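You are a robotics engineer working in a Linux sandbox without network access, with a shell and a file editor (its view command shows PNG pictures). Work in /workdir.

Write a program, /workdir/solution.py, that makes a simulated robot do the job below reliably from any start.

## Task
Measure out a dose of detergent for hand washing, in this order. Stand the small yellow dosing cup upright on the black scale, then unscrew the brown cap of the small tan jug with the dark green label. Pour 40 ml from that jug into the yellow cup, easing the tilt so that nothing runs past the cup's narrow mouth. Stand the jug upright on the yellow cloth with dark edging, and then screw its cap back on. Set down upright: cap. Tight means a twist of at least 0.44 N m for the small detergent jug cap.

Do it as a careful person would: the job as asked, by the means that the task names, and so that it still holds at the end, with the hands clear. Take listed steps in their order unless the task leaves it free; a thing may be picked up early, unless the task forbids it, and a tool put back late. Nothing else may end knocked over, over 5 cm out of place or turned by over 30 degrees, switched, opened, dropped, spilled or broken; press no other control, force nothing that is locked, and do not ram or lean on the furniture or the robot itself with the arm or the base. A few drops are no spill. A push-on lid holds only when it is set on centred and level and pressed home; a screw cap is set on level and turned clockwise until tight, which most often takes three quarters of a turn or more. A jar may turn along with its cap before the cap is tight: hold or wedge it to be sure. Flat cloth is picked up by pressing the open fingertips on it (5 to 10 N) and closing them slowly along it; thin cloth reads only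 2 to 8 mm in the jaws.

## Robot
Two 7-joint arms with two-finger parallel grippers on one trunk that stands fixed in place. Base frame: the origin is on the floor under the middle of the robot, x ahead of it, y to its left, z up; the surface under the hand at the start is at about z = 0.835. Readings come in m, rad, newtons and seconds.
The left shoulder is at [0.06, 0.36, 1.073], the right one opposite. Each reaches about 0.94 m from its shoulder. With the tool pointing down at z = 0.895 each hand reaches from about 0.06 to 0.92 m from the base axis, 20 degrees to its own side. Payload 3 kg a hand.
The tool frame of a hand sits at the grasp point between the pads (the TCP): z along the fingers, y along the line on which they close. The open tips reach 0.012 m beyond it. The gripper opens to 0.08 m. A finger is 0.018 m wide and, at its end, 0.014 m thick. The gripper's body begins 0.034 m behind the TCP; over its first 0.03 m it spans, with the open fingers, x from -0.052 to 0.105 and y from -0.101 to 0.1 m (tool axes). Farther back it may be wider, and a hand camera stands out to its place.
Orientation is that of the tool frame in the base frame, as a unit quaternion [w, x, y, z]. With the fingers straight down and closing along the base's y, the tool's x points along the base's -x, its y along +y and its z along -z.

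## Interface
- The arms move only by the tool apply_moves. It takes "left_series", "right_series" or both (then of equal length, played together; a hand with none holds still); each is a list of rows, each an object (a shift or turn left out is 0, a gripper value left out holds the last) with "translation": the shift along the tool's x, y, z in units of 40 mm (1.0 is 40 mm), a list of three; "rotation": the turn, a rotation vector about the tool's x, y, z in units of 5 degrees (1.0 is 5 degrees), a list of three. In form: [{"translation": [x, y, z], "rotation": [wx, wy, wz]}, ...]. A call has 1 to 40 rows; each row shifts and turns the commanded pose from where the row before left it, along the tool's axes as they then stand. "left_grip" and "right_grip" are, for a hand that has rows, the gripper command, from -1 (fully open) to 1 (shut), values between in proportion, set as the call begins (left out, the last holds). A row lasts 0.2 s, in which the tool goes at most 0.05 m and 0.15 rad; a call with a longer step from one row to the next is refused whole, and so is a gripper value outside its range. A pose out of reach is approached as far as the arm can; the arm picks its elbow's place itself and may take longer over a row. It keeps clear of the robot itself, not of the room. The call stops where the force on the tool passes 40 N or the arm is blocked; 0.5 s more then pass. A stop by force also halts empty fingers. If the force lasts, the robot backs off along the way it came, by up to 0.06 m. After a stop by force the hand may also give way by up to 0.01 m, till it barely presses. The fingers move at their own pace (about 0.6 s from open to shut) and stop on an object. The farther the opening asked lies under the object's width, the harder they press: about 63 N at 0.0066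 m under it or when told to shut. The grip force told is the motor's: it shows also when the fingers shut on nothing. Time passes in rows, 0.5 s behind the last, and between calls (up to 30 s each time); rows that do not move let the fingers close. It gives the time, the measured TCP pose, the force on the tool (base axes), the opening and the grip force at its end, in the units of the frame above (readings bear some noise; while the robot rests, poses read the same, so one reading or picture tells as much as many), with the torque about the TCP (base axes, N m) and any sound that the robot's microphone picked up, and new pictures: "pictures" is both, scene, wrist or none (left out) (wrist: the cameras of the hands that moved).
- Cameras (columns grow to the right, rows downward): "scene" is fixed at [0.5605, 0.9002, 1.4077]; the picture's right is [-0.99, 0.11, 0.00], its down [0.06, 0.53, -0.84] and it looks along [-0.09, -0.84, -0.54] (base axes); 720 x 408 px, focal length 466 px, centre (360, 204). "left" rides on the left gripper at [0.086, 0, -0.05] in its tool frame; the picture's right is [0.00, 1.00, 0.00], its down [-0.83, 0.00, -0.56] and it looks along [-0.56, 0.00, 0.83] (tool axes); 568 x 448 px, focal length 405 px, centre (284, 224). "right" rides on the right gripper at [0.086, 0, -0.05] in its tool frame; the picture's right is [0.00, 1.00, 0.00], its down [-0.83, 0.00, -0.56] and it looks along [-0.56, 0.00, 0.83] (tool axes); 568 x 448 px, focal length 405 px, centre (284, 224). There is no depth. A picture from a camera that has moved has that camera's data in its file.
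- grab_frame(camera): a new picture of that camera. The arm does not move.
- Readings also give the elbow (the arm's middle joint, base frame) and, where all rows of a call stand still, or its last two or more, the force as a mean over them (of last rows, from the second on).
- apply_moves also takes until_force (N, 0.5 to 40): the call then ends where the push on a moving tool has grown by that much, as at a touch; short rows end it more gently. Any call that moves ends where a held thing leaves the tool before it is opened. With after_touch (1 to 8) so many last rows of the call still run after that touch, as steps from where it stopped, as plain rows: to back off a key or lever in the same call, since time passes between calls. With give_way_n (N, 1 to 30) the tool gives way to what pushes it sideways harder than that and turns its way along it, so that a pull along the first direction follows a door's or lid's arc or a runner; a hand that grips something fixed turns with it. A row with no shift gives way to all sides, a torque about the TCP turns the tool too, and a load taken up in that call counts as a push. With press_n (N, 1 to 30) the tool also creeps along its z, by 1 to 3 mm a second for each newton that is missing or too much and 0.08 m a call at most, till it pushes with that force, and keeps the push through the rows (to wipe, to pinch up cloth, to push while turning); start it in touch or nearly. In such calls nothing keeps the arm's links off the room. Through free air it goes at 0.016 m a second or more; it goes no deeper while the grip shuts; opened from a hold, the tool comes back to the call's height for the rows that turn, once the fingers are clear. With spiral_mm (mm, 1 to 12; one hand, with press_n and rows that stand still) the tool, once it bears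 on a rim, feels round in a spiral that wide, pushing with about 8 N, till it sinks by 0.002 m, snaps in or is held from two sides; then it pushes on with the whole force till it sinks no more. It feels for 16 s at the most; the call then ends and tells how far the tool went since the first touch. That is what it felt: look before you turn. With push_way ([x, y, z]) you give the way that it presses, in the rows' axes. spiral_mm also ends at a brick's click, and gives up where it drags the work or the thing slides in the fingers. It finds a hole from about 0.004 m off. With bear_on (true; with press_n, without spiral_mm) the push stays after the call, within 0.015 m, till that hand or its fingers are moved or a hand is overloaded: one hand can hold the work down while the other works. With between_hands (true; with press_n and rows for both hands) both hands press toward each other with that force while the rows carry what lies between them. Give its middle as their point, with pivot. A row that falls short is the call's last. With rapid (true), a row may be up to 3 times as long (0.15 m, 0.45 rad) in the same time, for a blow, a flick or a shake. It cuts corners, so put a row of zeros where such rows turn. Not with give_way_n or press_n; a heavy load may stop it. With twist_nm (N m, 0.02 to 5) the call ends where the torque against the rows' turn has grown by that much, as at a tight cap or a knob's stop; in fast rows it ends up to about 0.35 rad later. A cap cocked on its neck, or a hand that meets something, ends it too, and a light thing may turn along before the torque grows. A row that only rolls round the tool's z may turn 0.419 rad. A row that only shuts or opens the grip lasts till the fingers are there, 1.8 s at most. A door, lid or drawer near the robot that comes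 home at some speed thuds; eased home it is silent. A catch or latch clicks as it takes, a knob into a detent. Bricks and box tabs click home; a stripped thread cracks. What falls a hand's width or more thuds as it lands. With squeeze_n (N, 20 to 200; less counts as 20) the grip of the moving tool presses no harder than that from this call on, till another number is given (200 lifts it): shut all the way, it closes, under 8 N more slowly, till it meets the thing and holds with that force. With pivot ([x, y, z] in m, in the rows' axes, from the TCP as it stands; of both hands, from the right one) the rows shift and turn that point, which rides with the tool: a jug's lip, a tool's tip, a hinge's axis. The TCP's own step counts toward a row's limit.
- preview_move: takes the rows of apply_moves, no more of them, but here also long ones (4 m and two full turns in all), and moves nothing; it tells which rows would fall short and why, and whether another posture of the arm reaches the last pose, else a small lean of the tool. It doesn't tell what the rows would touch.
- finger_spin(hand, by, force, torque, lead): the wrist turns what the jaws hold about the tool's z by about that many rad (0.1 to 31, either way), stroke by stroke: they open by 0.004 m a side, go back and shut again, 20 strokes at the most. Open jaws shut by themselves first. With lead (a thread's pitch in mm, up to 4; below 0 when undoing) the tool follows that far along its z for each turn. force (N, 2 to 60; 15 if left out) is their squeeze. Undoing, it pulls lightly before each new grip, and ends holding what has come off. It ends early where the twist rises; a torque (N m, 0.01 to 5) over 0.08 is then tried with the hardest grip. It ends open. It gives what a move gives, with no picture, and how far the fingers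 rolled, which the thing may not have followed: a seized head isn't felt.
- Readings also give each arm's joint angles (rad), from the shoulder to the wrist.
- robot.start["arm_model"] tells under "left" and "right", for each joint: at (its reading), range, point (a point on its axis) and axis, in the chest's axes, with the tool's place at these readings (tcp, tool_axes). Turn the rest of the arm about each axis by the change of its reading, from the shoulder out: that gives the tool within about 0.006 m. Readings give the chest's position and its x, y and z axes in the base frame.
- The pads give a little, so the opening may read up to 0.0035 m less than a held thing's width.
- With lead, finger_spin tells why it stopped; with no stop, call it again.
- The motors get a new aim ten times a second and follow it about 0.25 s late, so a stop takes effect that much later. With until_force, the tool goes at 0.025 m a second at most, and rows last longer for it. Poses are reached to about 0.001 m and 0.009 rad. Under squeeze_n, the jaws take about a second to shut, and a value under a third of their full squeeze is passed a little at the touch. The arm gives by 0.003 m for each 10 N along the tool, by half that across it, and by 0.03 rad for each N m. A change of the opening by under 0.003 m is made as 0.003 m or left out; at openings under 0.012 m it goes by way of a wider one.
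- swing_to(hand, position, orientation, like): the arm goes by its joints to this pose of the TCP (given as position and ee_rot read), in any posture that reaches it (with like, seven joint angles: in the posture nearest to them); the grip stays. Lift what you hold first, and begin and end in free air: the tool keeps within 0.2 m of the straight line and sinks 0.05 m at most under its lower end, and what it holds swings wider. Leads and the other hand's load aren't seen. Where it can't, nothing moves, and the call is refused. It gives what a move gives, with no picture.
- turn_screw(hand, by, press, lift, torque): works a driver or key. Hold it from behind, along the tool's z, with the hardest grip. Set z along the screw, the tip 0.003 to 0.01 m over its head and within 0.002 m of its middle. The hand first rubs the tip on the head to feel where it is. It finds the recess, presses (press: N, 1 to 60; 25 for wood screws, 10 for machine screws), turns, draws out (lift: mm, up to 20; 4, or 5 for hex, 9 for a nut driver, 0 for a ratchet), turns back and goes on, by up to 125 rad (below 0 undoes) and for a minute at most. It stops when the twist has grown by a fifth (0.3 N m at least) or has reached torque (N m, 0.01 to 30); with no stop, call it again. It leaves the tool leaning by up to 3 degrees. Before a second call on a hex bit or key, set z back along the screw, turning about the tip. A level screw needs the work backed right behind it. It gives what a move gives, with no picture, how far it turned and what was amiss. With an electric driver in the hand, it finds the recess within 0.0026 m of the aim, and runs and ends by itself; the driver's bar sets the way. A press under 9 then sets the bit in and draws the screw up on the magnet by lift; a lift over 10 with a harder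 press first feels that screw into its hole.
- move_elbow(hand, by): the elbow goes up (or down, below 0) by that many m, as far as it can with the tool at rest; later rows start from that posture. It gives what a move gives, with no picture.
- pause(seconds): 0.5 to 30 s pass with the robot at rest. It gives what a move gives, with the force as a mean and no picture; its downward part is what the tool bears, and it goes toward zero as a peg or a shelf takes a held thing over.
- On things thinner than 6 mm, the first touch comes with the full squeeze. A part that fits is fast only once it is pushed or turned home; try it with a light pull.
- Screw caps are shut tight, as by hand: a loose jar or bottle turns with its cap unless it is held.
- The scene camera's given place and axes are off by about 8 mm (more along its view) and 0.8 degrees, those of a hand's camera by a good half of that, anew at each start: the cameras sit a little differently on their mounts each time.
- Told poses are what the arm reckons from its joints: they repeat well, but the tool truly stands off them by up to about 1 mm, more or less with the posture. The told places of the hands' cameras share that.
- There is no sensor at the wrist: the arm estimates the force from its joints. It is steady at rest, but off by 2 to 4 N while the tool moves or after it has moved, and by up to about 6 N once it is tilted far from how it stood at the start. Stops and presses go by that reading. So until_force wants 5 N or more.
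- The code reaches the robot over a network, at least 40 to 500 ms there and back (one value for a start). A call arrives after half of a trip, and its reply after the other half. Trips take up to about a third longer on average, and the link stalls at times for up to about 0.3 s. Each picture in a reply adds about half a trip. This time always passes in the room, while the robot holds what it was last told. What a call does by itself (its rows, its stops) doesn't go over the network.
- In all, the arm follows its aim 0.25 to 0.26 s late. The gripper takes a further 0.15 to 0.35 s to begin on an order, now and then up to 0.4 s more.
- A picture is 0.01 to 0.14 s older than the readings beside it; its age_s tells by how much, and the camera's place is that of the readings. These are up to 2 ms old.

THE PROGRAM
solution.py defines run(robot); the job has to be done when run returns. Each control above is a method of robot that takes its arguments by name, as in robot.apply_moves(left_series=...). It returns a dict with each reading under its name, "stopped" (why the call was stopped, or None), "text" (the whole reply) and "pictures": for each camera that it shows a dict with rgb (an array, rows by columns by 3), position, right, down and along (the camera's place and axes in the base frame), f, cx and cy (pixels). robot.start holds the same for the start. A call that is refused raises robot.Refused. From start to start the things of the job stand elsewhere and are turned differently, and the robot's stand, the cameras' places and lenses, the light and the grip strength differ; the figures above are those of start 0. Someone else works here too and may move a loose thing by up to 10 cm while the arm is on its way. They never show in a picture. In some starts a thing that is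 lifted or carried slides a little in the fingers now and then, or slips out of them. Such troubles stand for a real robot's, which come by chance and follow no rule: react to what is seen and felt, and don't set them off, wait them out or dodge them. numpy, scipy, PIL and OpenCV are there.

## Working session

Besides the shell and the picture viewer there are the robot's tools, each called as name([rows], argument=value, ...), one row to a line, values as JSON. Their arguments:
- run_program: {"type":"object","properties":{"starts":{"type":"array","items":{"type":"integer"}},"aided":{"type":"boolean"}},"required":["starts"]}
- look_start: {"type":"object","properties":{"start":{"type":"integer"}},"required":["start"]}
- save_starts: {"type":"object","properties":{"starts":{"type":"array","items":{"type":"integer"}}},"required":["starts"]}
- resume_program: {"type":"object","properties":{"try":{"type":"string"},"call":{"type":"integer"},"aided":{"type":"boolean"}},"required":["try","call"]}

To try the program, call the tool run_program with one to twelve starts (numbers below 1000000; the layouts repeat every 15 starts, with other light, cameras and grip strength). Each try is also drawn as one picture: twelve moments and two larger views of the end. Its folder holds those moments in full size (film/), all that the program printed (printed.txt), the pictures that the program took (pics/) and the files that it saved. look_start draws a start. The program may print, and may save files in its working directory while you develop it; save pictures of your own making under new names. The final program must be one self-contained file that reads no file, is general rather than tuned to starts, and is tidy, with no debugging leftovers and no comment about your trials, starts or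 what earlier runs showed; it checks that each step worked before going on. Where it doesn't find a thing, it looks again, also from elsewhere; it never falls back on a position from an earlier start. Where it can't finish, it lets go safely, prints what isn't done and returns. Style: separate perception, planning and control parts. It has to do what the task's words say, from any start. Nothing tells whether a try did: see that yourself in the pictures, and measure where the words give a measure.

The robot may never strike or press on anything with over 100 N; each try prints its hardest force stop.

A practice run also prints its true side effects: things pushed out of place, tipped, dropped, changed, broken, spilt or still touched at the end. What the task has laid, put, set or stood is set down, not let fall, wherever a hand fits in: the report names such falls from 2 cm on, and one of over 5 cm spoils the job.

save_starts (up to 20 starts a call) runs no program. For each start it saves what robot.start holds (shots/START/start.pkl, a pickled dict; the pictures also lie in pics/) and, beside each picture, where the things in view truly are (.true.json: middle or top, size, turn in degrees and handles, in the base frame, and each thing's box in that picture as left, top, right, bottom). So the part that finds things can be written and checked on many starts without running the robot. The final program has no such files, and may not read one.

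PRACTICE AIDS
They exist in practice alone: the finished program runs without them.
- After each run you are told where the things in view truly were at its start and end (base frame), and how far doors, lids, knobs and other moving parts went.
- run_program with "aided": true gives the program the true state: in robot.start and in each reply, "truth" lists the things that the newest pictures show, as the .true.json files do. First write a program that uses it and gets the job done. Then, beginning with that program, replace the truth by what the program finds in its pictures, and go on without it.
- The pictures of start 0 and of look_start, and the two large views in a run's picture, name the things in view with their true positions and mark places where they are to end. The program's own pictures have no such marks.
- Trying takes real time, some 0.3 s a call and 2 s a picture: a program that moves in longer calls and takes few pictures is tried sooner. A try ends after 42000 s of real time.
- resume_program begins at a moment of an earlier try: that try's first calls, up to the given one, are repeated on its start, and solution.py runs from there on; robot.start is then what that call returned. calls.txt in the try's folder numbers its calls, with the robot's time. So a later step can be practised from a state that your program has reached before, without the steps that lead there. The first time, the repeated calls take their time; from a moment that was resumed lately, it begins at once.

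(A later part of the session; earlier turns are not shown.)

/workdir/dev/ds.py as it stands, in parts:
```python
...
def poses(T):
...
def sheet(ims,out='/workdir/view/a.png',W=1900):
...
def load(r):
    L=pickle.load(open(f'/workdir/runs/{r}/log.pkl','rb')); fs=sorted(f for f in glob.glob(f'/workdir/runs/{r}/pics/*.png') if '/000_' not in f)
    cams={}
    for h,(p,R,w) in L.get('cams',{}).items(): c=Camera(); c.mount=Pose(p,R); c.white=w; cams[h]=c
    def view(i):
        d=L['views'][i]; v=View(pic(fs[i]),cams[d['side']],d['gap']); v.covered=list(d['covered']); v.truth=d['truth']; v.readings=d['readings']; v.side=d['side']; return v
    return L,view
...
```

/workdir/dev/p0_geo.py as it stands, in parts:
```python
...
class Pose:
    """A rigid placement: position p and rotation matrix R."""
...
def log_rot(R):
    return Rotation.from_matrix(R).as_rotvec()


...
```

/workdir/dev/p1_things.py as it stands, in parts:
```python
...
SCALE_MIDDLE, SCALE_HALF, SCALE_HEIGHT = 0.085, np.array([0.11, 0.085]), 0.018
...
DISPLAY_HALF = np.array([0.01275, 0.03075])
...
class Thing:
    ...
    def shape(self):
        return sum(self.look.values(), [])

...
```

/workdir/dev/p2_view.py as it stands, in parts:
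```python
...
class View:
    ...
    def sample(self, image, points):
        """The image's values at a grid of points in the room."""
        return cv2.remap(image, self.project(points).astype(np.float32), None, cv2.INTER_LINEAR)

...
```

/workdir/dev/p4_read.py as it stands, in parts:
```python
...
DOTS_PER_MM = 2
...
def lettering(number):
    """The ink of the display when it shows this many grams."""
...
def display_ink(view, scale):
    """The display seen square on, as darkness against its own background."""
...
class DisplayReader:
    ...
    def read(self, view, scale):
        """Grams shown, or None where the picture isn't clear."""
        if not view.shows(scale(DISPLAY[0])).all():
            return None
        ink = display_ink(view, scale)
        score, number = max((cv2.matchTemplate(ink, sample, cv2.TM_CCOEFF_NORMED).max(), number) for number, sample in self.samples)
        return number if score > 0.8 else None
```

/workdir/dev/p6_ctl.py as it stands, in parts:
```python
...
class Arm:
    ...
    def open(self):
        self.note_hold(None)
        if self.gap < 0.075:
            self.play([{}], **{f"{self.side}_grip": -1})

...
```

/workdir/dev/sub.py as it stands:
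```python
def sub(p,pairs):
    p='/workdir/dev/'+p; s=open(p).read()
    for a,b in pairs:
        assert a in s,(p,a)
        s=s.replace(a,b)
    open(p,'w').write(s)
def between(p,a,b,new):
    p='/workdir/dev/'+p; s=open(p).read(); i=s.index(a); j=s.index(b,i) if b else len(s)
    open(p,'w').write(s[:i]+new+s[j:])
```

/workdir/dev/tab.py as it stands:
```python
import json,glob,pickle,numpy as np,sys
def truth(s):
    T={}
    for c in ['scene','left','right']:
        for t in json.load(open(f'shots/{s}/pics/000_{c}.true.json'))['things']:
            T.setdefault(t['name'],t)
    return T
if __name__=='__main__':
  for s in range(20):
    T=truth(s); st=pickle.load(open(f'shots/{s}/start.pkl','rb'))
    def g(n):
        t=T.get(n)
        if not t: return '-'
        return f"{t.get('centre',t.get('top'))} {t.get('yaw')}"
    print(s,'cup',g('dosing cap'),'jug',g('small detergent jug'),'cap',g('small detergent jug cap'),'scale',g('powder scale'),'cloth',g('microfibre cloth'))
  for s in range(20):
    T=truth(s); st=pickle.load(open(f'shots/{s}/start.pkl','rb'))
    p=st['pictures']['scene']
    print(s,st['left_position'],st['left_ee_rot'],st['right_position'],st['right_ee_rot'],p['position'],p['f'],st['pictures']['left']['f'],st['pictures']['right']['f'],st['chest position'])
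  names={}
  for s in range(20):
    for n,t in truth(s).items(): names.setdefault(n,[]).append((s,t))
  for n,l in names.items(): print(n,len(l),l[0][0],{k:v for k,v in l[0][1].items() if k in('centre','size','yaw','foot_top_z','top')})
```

View /workdir/view/a.png

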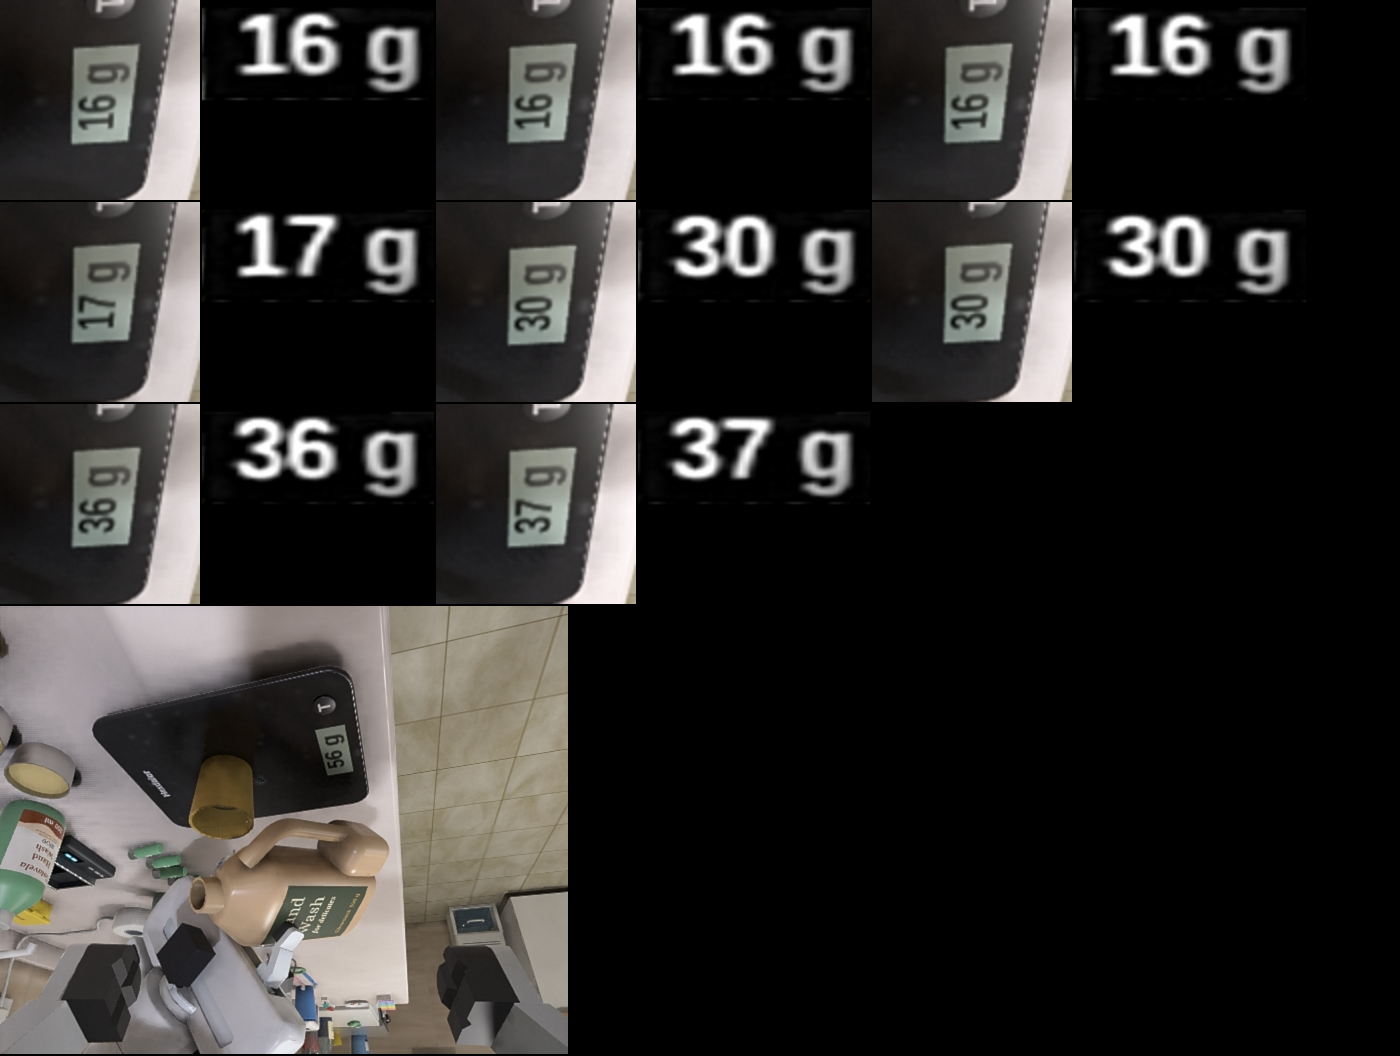

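```bash
cd /workdir; cat > dev/t8.py <<'EOF'
exec(open('/workdir/dev/ds.py').read())
R=DisplayReader(); ims=[]
for r in ('021_start10','021_start4','019_start10','019_start4'):
    L,view=load(r)
    for k in (1,len(L['reads'])-8):
        i,w,t,tt,sc=L['reads'][k]; v=view(i); sc=Pose(*sc); ink=display_ink(v,sc); out=[]
        for fx in (0.9,0.94,0.97,1,1.03):
            a=cv2.resize(np.pad(ink,((0,0),(8,8))),None,fx=fx,fy=1)
            out.append(round(float(max(cv2.matchTemplate(a,s,cv2.TM_CCOEFF_NORMED).max() for n,s in R.samples if n==w)),2))
        T=poses(v.truth).get('scale'); print(r,w,out,T and ((sc.p-T.p)*1e3).round(1),round(sc.yaw,1))
        up,ac=np.arange(24,-24,-.5)/1e3,np.arange(44,-44,-.5)/1e3
        g=np.stack(np.meshgrid(up,ac,[SCALE_HEIGHT],indexing='ij'),-1)[:,:,0]; ims.append(cv2.resize(v.sample(v.rgb,sc(g)),None,fx=2,fy=2))
    print({h:(np.round(c[0]*1e3,1),np.degrees(log_rot(c[1])).round(2)) for h,c in L['cams'].items()}['right'],v.f)
ims.append(cv2.resize(np.clip(lettering(16)*64,0,255).astype(np.uint8),None,fx=2,fy=2))
sheet(ims,W=1420)
EOF
python3 dev/t8.py
```

```text
021_start10 16 [0.95, 0.95, 0.9, 0.82, 0.72] [-1.  -0.9  2.3] 0.2
021_start10 56 [0.95, 0.95, 0.91, 0.82, 0.73] [-1.  -0.9  2.3] 0.2
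(array([-0.7,  2. , -7. ]), array([-0.18, -0.36, -0.14])) 405.4
021_start4 16 [0.91, 0.94, 0.92, 0.85, 0.77] [ 0.1 -0.3  0. ] -0.2
021_start4 54 [0.9, 0.93, 0.9, 0.85, 0.78] [ 0.1 -0.3  0. ] -0.2
(array([ -5.2,  -2.9, -11.7]), array([-0.59,  0.3 , -0.96])) 405.4
019_start10 16 [0.83, 0.93, 0.95, 0.93, 0.88] [-0.7 -0.2  0. ] 0.2
019_start10 52 [0.82, 0.91, 0.94, 0.93, 0.88] [-0.7 -0.2  0. ] 0.2
(array([-0.5,  1.6, -7.6]), array([-0.25, -0.47,  0.14])) 405.4
019_start4 16 [0.91, 0.95, 0.93, 0.87, 0.79] [ 0.1 -0.1  0. ] -0.3
019_start4 54 [0.9, 0.93, 0.91, 0.86, 0.79] [ 0.1 -0.1  0. ] -0.3
(array([ -3.9,  -2.5, -10.7]), array([-0.53,  0.  , -0.4 ])) 405.4
```

View /workdir/view/a.png

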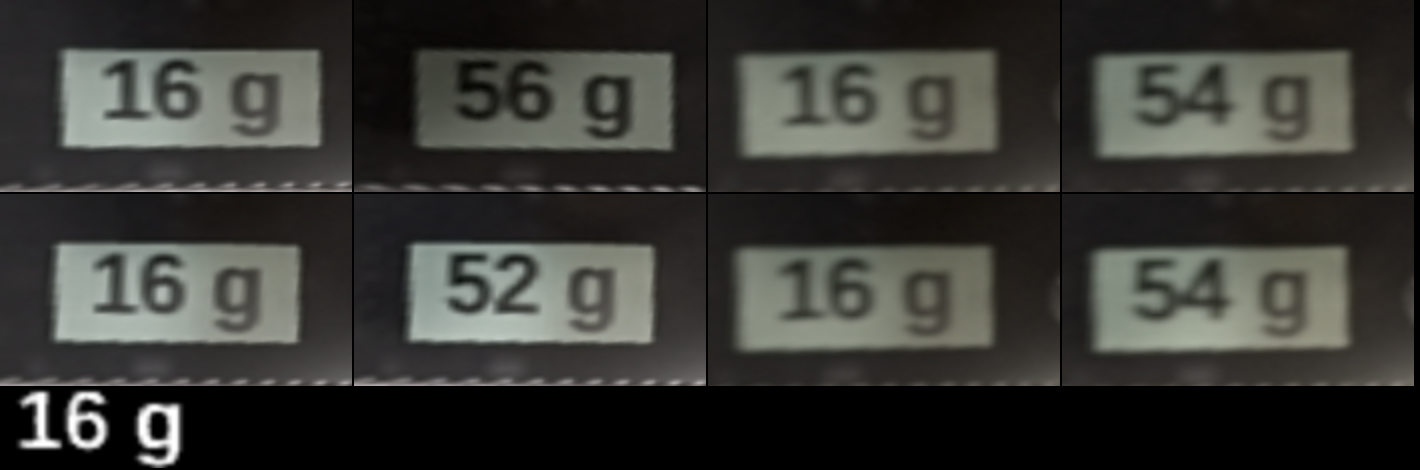

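```bash
cd /workdir/dev; python3 - <<'EOF'
from sub import *
between('p4_read.py','def display_ink','class DisplayReader','''def display_ink(view, scale):
    """The display squared up by its own corners, as darkness against its background."""
    half = np.round(DISPLAY_HALF[::-1] * 1000 * DOTS_PER_MM).astype(int)
    slack, rim = 10 * DOTS_PER_MM, 2 * DOTS_PER_MM
    across, up = (np.arange(n + slack - 0.5, -n - slack, -1) / 1000 / DOTS_PER_MM for n in half)
    grid = np.stack(np.meshgrid(up, across, [SCALE_HEIGHT], indexing="ij"), -1)[:, :, 0]
    picture = view.sample(view.rgb[..., 1].astype(np.float32), scale(grid))
    blank = np.pad(np.ones(2 * half[::-1], np.float32), rim)
    left, top = cv2.minMaxLoc(cv2.matchTemplate(np.sqrt(picture), blank, cv2.TM_CCOEFF_NORMED))[3]
    picture = picture[top:top + blank.shape[0], left:left + blank.shape[1]]
    ground = cv2.GaussianBlur(cv2.morphologyEx(cv2.GaussianBlur(picture, (0, 0), 1), cv2.MORPH_CLOSE, np.ones((15, 15))), (0, 0), 2)
    lit = np.argwhere(picture > 0.6 * ground[3 * rim:-3 * rim].mean(0).clip(0.8 * np.median(ground)))[:, ::-1]
    ways = np.array([[-1, -1], [1, -1], [1, 1], [-1, 1]])
    corners = lit[np.argsort(lit @ ways.T, axis=0)[-3:]].mean(0) if len(lit) > 100 else half + ways * half
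    warp = cv2.getPerspectiveTransform(np.float32(corners), np.float32(half + ways * (half - 1.5) - 0.5))
    ink = cv2.warpPerspective(np.clip(1 - picture / np.maximum(ground, 1), 0, 1), warp, tuple(2 * half))
    return np.pad(ink[3:-3, rim:-rim], ((rim, rim), (0, 0)))


''')
EOF
cat > t9.py <<'EOF'
exec(open('/workdir/dev/ds.py').read())
R=DisplayReader(); ims=[]
def scores(ink):
    best={}
    for n,s in R.samples: best[n]=max(best.get(n,-1),cv2.matchTemplate(ink,s,cv2.TM_CCOEFF_NORMED).max())
    o=sorted(best,key=lambda n:-best[n]); return o[0],best[o[0]],best[o[0]]-best[o[1]],o[1]
for r in sys.argv[1:]:
    L,view=load(r); S=[]; F=[]
    for k,(i,w,t,tt,sc) in enumerate(L['reads']):
        v=view(i); ink=display_ink(v,Pose(*sc)); S.append(scores(ink))
        if k%12==0:
            ims.append(cv2.resize(np.clip(ink*400,0,255).astype(np.uint8),None,fx=1.5,fy=1.5))
            F.append([max(cv2.matchTemplate(cv2.resize(np.pad(ink,((0,0),(8,8))),None,fx=fx,fy=1),s,cv2.TM_CCOEFF_NORMED).max() for n,s in R.samples if n==S[-1][0]) for fx in (0.94,0.97,1,1.03,1.06)])
    S=np.array(S); print(r,'score',np.percentile(S[:,1],[0,10,50]).round(3),'margin',np.percentile(S[:,2],[0,10,50]).round(3),'stretch',np.mean(F,0).round(3),'drops',[(int(a),int(b)) for a,b in zip(S[:-1,0],S[1:,0]) if b<a or b>a+4],'tight',[(int(s[0]),int(s[3])) for s in S if s[2]<0.01][:8])
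sheet(ims,W=1420)
EOF
python3 t9.py 021_start10 021_start4 019_start10 019_start4
```

```text
021_start10 score [0.823 0.856 0.871] margin [0.002 0.012 0.033] stretch [0.931 0.917 0.869 0.798 0.712] drops [(19, 18), (19, 18), (20, 19), (56, 55)] tight [(16, 15), (16, 15), (16, 15), (16, 15), (56, 55), (56, 55), (55, 56)]
021_start4 score [0.897 0.91  0.918] margin [0.002 0.008 0.027] stretch [0.917 0.936 0.92  0.872 0.801] drops [] tight [(16, 15), (16, 15), (16, 15), (16, 15), (16, 15), (16, 15), (16, 15), (16, 15)]
019_start10 score [0.87  0.879 0.89 ] margin [0.006 0.01  0.033] stretch [0.918 0.925 0.894 0.836 0.756] drops [] tight [(16, 15), (16, 15), (16, 15), (16, 15), (16, 15), (16, 15)]
019_start4 score [0.899 0.911 0.918] margin [0.004 0.013 0.032] stretch [0.908 0.931 0.919 0.876 0.81 ] drops [] tight [(16, 15), (16, 15), (16, 15)]
```

View /workdir/view/a.png

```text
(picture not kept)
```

```bash
cd /workdir/dev; cat > glyph2.py <<'EOF'
exec(open('/workdir/dev/ds.py').read())
R=DisplayReader(); D=[]
for r in ('021_start10','019_start10','021_start4','019_start4'):
    L,view=load(r)
    for i,w,t,tt,sc in L['reads']:
        ink=display_ink(view(i),Pose(*sc))
        a=cv2.resize(np.pad(ink,((0,0),(8,8))),None,fx=0.96,fy=1)
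        n=max((cv2.matchTemplate(a,s,cv2.TM_CCOEFF_NORMED).max(),n) for n,s in R.samples)[1]
        D.append((r,n,ink))
pickle.dump(D,open('/tmp/inks.pkl','wb')); print(D[0][2].shape)
for r in('021_start10','019_start10','021_start4','019_start4'):
    M=np.mean([k for q,n,k in D if q==r and n>19],0); print(r,''.join(' .:+#'[min(4,int(x*16))] for x in M.mean(0))); print(''.join(' .:+#'[min(4,int(x*12))] for x in M[:,:70].mean(1)))
    print([n for q,n,k in D if q==r][25::2])
EOF
python3 glyph2.py; fc-list 2>/dev/null | grep -i -m3 "liberation\|arial\|dejavu"
```

```text
(54, 116)
021_start10                ..:+++++++++++######+:.....::+++++++++++###++::.               .:++###++::::::+#####+::.             
      .:+#++:::::::++++:::::::::++++:.                
[16, 16, 16, 16, 16, 18, 19, 19, 19, 19, 19, 21, 23, 24, 25, 28, 30, 31, 31, 32, 32, 33, 37, 38, 38, 38, 39, 40, 41, 42, 45, 46, 47, 51, 52, 54, 54, 54, 54, 55, 55, 55, 55, 55, 55, 56, 56, 58, 58]
019_start10                ..:++++++++++######+:.....::+++++++++++###++:..              ..:++##++:::.:::+####++:.               
      :+##++:::::::::::::::::::::+++:.                
[16, 16, 17, 18, 19, 20, 21, 23, 24, 28, 35, 39, 39, 43, 47, 47, 50, 50, 52, 53, 57, 58]
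021_start4                 ..::::::::::++++++::.......::::::::::+++++::..               ..::++:::....:::++++::.                
      .::+::::.....::::......:::::::..                
[16, 16, 17, 18, 20, 23, 25, 28, 29, 31, 34, 37, 43, 47, 50, 51, 53, 54, 55, 57, 58]
019_start4                 ...:::::::::++++++::.......::::::::::+++++::..               ..::+++::.....::++++::.                
      .:::::::.....::::.....::::::::..                
[16, 16, 17, 19, 20, 21, 21, 24, 28, 30, 33, 37, 39, 45, 47, 48, 49, 53, 54, 54, 56, 58, 58]
```

```bash
cd /workdir/dev; ls; wc -l p*.py; cat build.sh; cat p4_read.py
```

```text
build.sh
c1.py
cal.py
ds.py
e1.py
e2.py
e3.py
e4.py
e5.py
e6.py
e7.py
e8.py
ev1.py
ev2.py
ev3.py
ev4.py
ev5.py
ev6.py
geo.py
glyph.py
glyph2.py
hook.py
k1.py
k2.py
kin.py
lg.py
lib0.py
mock.py
mont.py
old_p5.txt
old_p6.txt
p0_geo.py
p1_things.py
p2_view.py
p3_find.py
p4_read.py
p5_plan.py
p6_ctl.py
p7_job.py
rd.py
shape.py
shape2.py
sub.py
t1.py
t2.py
t3.py
t4.py
t5.py
t6.py
t7.py
t8.py
t9.py
tab.py
v1.py
viz.py
w1.py
w2.py
w3.py
  122 p0_geo.py
  120 p1_things.py
  158 p2_view.py
  184 p3_find.py
   74 p4_read.py
  312 p5_plan.py
  176 p6_ctl.py
  475 p7_job.py
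 1621 total
#!/bin/bash
# build.sh [log|final] [extra file]
cd /workdir; cat dev/p[0-9]_*.py > solution.py
case $1 in log) cat dev/hook.py $2 >> solution.py;; esac
python3 -c "import solution" && wc -l solution.py


# ---------------------------------------------------------------------------- reading the scale

# The display's type at one character per millimetre: the ten digits and "g", each 12 wide.
TYPE = """
|                            ..           .                                           ..                                             |
|  :#####+      :+##:     .+#####+.   .+#####+.      .:##+.  .:#######+:   .+####+   +#########:  .+#####+.   .+#####+               |
| .+##+###:   .+####:    .+##++###+   +##++###+      :###+.  .:##:::++:.   +##+###+  .:+++:+###: .:##+:+##+. .:##++###:              |
| :#:   +#+. .+#++##:    :##+  .+#+...##+   +#+..    +###+.  .:#:         :#+.  :#+.        :#+. :+#:   :##: :+#:   +#+.             |
|.+#:   :##:  :. .##.    .::.   :#+.. :.    :#+..  .:+###+.  .++.         +#:              .++.  :##:   :##: :##:   .##:   .+##+::++.|
|.+#:   .##:     .##.          .+#+ .      .:#+    :+::+#+.  .+#:  ..    .+#.             .+#+   .+#:   :#+. :##:   .##:  :+########.|
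|.++:   .##:     .##.          :##:       .:#+.    :+. :#+.  .+######+.  .+#:::#+:        :#+.    .+#+:+++.  :##:   .##+  +##.  :###.|
| +#:   .##+     :##.         :##+.     .+##+    .++:  :#+.  .+##+####+. .########:      .++:      :#####:   .+#+. .:##+ .##+    +##.|
|.+#:   .##+     :##.        :##+       .:###+   .+:   :#+    .:.   :##: .##+.  +##.    .:#+.     .+++:+##:   :########: .##+    +##.|
|.+#:   .##:     .##.      .+##:.          .+#+  :#:   :#+.         .+#+ .##:    ##:    .+#:     :+#:   :##:   :+#+++#+: .##:    :##.|
|.+#:   .##:     .##.      :##:     .       .+#::+##+++####:.       .+#+ .##:    +#:    .#+:     +##:   .##+        .++: .##+    :##.|
| +#:   .#+.     .##.     +#+.      .:++.   .+#::+#########+:.::    .##:  +#:    +#:    :#+.     +##.   .##+        .#+: .##+    +##.|
| :#+.  :#:.     .+#:    .+##:      ..##+. .:#+..     .+#+.  :##+   :##:  :##   :##.   .+#:      +##:   :##+ .+#+  .+#:   +##.  .+##.|
|  +######.  .+++#####+: :#########:. +#######+        :#+.  .+#######:.  .###++##+    :+#:      .+##+++##+. .:#######.   :#########.|
|  .+###+:   .+########+ :#########:   :#####:         +#+.    :#####:      +####+     :##:        +#####+.    :####+.     :###+:+##.|
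|                                                                 .           ..                     ...                         :##.|
|                                                                                                                         ...    +#+ |
|                                                                                                                        .+##+..:##: |
|                                                                                                                         .+######+  |
|                                                                                                                            .::.    |
"""
INK = " .:+#"
DOTS_PER_MM = 2
ADVANCE_MM, SPACE_MM = 11.7, 5.9


def lettering(number):
    """The ink of the display when it shows this many grams."""
    sheet = np.array([[INK.index(c) for c in line.strip("|")] for line in TYPE.split("\n")[1:-1]], np.float32)
    glyphs = [int(digit) for digit in str(number)] + [10]
    lefts = np.arange(len(glyphs)) * ADVANCE_MM + (np.array(glyphs) == 10) * SPACE_MM
    lefts += 25 - (lefts[-1] + 12) / 2
    size = (50 * DOTS_PER_MM, len(sheet) * DOTS_PER_MM)
    return sum(cv2.warpAffine(sheet[:, 12 * k:12 * k + 12], DOTS_PER_MM * np.array([[1, 0, left + 0.25], [0, 1, 0.25]]), size)
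               for k, left in zip(glyphs, lefts))


def display_ink(view, scale):
    """The display squared up by its own corners, as darkness against its background."""
    half = np.round(DISPLAY_HALF[::-1] * 1000 * DOTS_PER_MM).astype(int)
    slack, rim = 10 * DOTS_PER_MM, 2 * DOTS_PER_MM
    across, up = (np.arange(n + slack - 0.5, -n - slack, -1) / 1000 / DOTS_PER_MM for n in half)
    grid = np.stack(np.meshgrid(up, across, [SCALE_HEIGHT], indexing="ij"), -1)[:, :, 0]
    picture = view.sample(view.rgb[..., 1].astype(np.float32), scale(grid))
    blank = np.pad(np.ones(2 * half[::-1], np.float32), rim)
    left, top = cv2.minMaxLoc(cv2.matchTemplate(np.sqrt(picture), blank, cv2.TM_CCOEFF_NORMED))[3]
    picture = picture[top:top + blank.shape[0], left:left + blank.shape[1]]
    ground = cv2.GaussianBlur(cv2.morphologyEx(cv2.GaussianBlur(picture, (0, 0), 1), cv2.MORPH_CLOSE, np.ones((15, 15))), (0, 0), 2)
    lit = np.argwhere(picture > 0.6 * ground[3 * rim:-3 * rim].mean(0).clip(0.8 * np.median(ground)))[:, ::-1]
    ways = np.array([[-1, -1], [1, -1], [1, 1], [-1, 1]])
    corners = lit[np.argsort(lit @ ways.T, axis=0)[-3:]].mean(0) if len(lit) > 100 else half + ways * half
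    warp = cv2.getPerspectiveTransform(np.float32(corners), np.float32(half + ways * (half - 1.5) - 0.5))
    ink = cv2.warpPerspective(np.clip(1 - picture / np.maximum(ground, 1), 0, 1), warp, tuple(2 * half))
    return np.pad(ink[3:-3, rim:-rim], ((rim, rim), (0, 0)))


class DisplayReader:
    def __init__(self):
        self.samples = [(number, cv2.GaussianBlur(lettering(number), (0, 0), blur * DOTS_PER_MM))
                        for number in range(100) for blur in (0.2, 0.6, 1.0)]

    def read(self, view, scale):
        """Grams shown, or None where the picture isn't clear."""
        if not view.shows(scale(DISPLAY[0])).all():
            return None
        ink = display_ink(view, scale)
        score, number = max((cv2.matchTemplate(ink, sample, cv2.TM_CCOEFF_NORMED).max(), number) for number, sample in self.samples)
        return number if score > 0.8 else None
```

```bash
cd /workdir/dev; cat glyph2.py; cat t9.py; cat hook.py
```

```text
exec(open('/workdir/dev/ds.py').read())
R=DisplayReader(); D=[]
for r in ('021_start10','019_start10','021_start4','019_start4'):
    L,view=load(r)
    for i,w,t,tt,sc in L['reads']:
        ink=display_ink(view(i),Pose(*sc))
        a=cv2.resize(np.pad(ink,((0,0),(8,8))),None,fx=0.96,fy=1)
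        n=max((cv2.matchTemplate(a,s,cv2.TM_CCOEFF_NORMED).max(),n) for n,s in R.samples)[1]
        D.append((r,n,ink))
pickle.dump(D,open('/tmp/inks.pkl','wb')); print(D[0][2].shape)
for r in('021_start10','019_start10','021_start4','019_start4'):
    M=np.mean([k for q,n,k in D if q==r and n>19],0); print(r,''.join(' .:+#'[min(4,int(x*16))] for x in M.mean(0))); print(''.join(' .:+#'[min(4,int(x*12))] for x in M[:,:70].mean(1)))
    print([n for q,n,k in D if q==r][25::2])
exec(open('/workdir/dev/ds.py').read())
R=DisplayReader(); ims=[]
def scores(ink):
    best={}
    for n,s in R.samples: best[n]=max(best.get(n,-1),cv2.matchTemplate(ink,s,cv2.TM_CCOEFF_NORMED).max())
    o=sorted(best,key=lambda n:-best[n]); return o[0],best[o[0]],best[o[0]]-best[o[1]],o[1]
for r in sys.argv[1:]:
    L,view=load(r); S=[]; F=[]
    for k,(i,w,t,tt,sc) in enumerate(L['reads']):
        v=view(i); ink=display_ink(v,Pose(*sc)); S.append(scores(ink))
        if k%12==0:
            ims.append(cv2.resize(np.clip(ink*400,0,255).astype(np.uint8),None,fx=1.5,fy=1.5))
            F.append([max(cv2.matchTemplate(cv2.resize(np.pad(ink,((0,0),(8,8))),None,fx=fx,fy=1),s,cv2.TM_CCOEFF_NORMED).max() for n,s in R.samples if n==S[-1][0]) for fx in (0.94,0.97,1,1.03,1.06)])
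    S=np.array(S); print(r,'score',np.percentile(S[:,1],[0,10,50]).round(3),'margin',np.percentile(S[:,2],[0,10,50]).round(3),'stretch',np.mean(F,0).round(3),'drops',[(int(a),int(b)) for a,b in zip(S[:-1,0],S[1:,0]) if b<a or b>a+4],'tight',[(int(s[0]),int(s[3])) for s in S if s[2]<0.01][:8])
sheet(ims,W=1420)


# ---- dev hook
import pickle as _pk, traceback as _tb
_LOG=dict(views=[],events=[],calls=[]); _T={}
def _note(r):
    if isinstance(r.get('truth'),list):
        return {t['name']:t for t in r['truth'] if t['name'] in('dosing cap','small detergent jug','small detergent jug cap','powder scale','microfibre cloth')}
    return {}
def _where(n=3): return [f.name for f in _tb.extract_stack() if f.filename.endswith('solution.py') and f.name not in('<module>','<listcomp>','<genexpr>','<lambda>','run','attempt','_where','_lookh','g','f','confirm','find','_check','command','play','follow')][-n:]
class _Rob:
    def __init__(s,r): s._r=r; s.start=r.start; s.Refused=r.Refused; s.n=0; s.t=0
    def __getattr__(s,name):
        def f(**k):
            r=getattr(s._r,name)(**k); s.n+=1; s.t=r.get('t',s.t)
            s.truth=_note(r); _T.update(s.truth)
            _LOG['calls'].append((s.n,name,{a:(len(b) if a.endswith('series') else b) for a,b in k.items()},{**{a:b for a,b in r.items() if a not in('pictures','truth','text')},'where':_where(9)}))
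            odd={a:b for a,b in r.items() if 'sound' in a or 'hear' in a}
            if odd or (r.get('stopped') and 'until_force' not in k and name!='finger_spin'): print('  call',s.n,name,r.get('t'),r.get('stopped'),odd,_where())
            return r
        return f
_look=Arm.look
def _lookh(self):
    self._id=len(_LOG['views'])
    v=_look(self); v.id=self._id; v.truth=self.robot.truth
    _LOG['views'].append(dict(side=self.side,gap=v.gap,truth=v.truth,call=self.robot.n,step=_where(9),readings={a:b for a,b in self.readings.items() if a not in('pictures','truth','text')},covered=v.covered))
    return v
Arm.look=_lookh
def _name(look): return [n for n in('CUP_LOOK','CAP_LOOK','OPEN_JUG_LOOK','SHUT_JUG_LOOK','SCALE_LOOK') if globals()[n] is look][0]
_MID={'CUP_LOOK':('dosing cap',[0,0,.0285]),'CAP_LOOK':('small detergent jug cap',[0,0,.021]),'SCALE_LOOK':('powder scale',[.085,0,.009])}
def _check(kind,name,views,r,args):
    ids=[getattr(v,'id',len(_LOG['views'])) for v in views]
    _LOG['events'].append((kind,name,ids,[(x.p,x.R) if isinstance(x,Pose) else x for x in args],r and (r.p,r.R),_where(9)))
    T={}
    for v in views: T.update(getattr(v,'truth',None) or _R.truth)
    key,mid=_MID.get(name,('small detergent jug',[.018,0,.088])); t=T.get(key)
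    if r is None: print('  none:',kind,name,'v',ids[-1],_where(2),t and (t['centre'],t['tilt'])); return
    if t is None: return
    e=(r(np.array(mid))-t['centre'])*1e3; ey=0 if name[:3] in('CUP','CAP') or t['tilt']>20 else wrap(r.yaw-t['yaw']-90*('SCALE' in name))
    if np.linalg.norm(e)>(7 if 'aim_holds' in _where(9) else 3.5) or abs(ey)>4 or abs(r.lean-t['tilt'])>5: print('  off:',kind,name,'v',ids[-1],e.round(1).tolist(),round(float(ey),1),'lean',round(float(r.lean),1),t['tilt'],_where(2))
_find,_confirm,_fc=find,confirm,find_cloth
def find(views,thing,*a):
    r=_find(views,thing,*a); _check('find',_name(thing.look),views,r,a); return r
def confirm(views,look,*a):
    r=_confirm(views,look,*a); _check('confirm',_name(look),views,r,a); return r
def find_cloth(views,*a):
    r=_fc(views,*a); t=_T.get('microfibre cloth'); _LOG['events'].append(('cloth','cloth',[v.id for v in views],a,r and (r.p,cv2.convexHull(r.points[:,:2].astype(np.float32))),_where(9)))
    if r is None or t and np.linalg.norm((r.p-t['centre'])[:2]-[-.02,.014])>0.006: print('  cloth',r and r.p.round(3),t and t['centre'])
    return r
_read=DisplayReader.read
def _readh(self,view,scale):
    r=_read(self,view,scale); _LOG.setdefault('reads',[]).append((view.id,r,_J.tilt,_R.t,(scale.p,scale.R))); return r
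DisplayReader.read=_readh
_cal=Camera.calibrate
def _calh(self,views):
    r=_cal(self,views); _LOG.setdefault('cams',{})[_LOG['views'][views[0].id]['side']]=(self.mount.p,self.mount.R,self.white); return r
Camera.calibrate=_calh
_att=Job.attempt
def _atth(self,step):
    global _J; _J=self
    r=_att(self,step); _LOG.setdefault('steps',[]).append((step.__name__,_R.n,_R.t)); return r
Job.attempt=_atth
_run=run
def run(robot):
    global _R; _R=_Rob(robot)
    try: _run(_R)
    finally:
        _pk.dump(_LOG,open('log.pkl','wb')); print('steps',[(n,round(t)) for _,n,t in _LOG.get('steps',[])])
```

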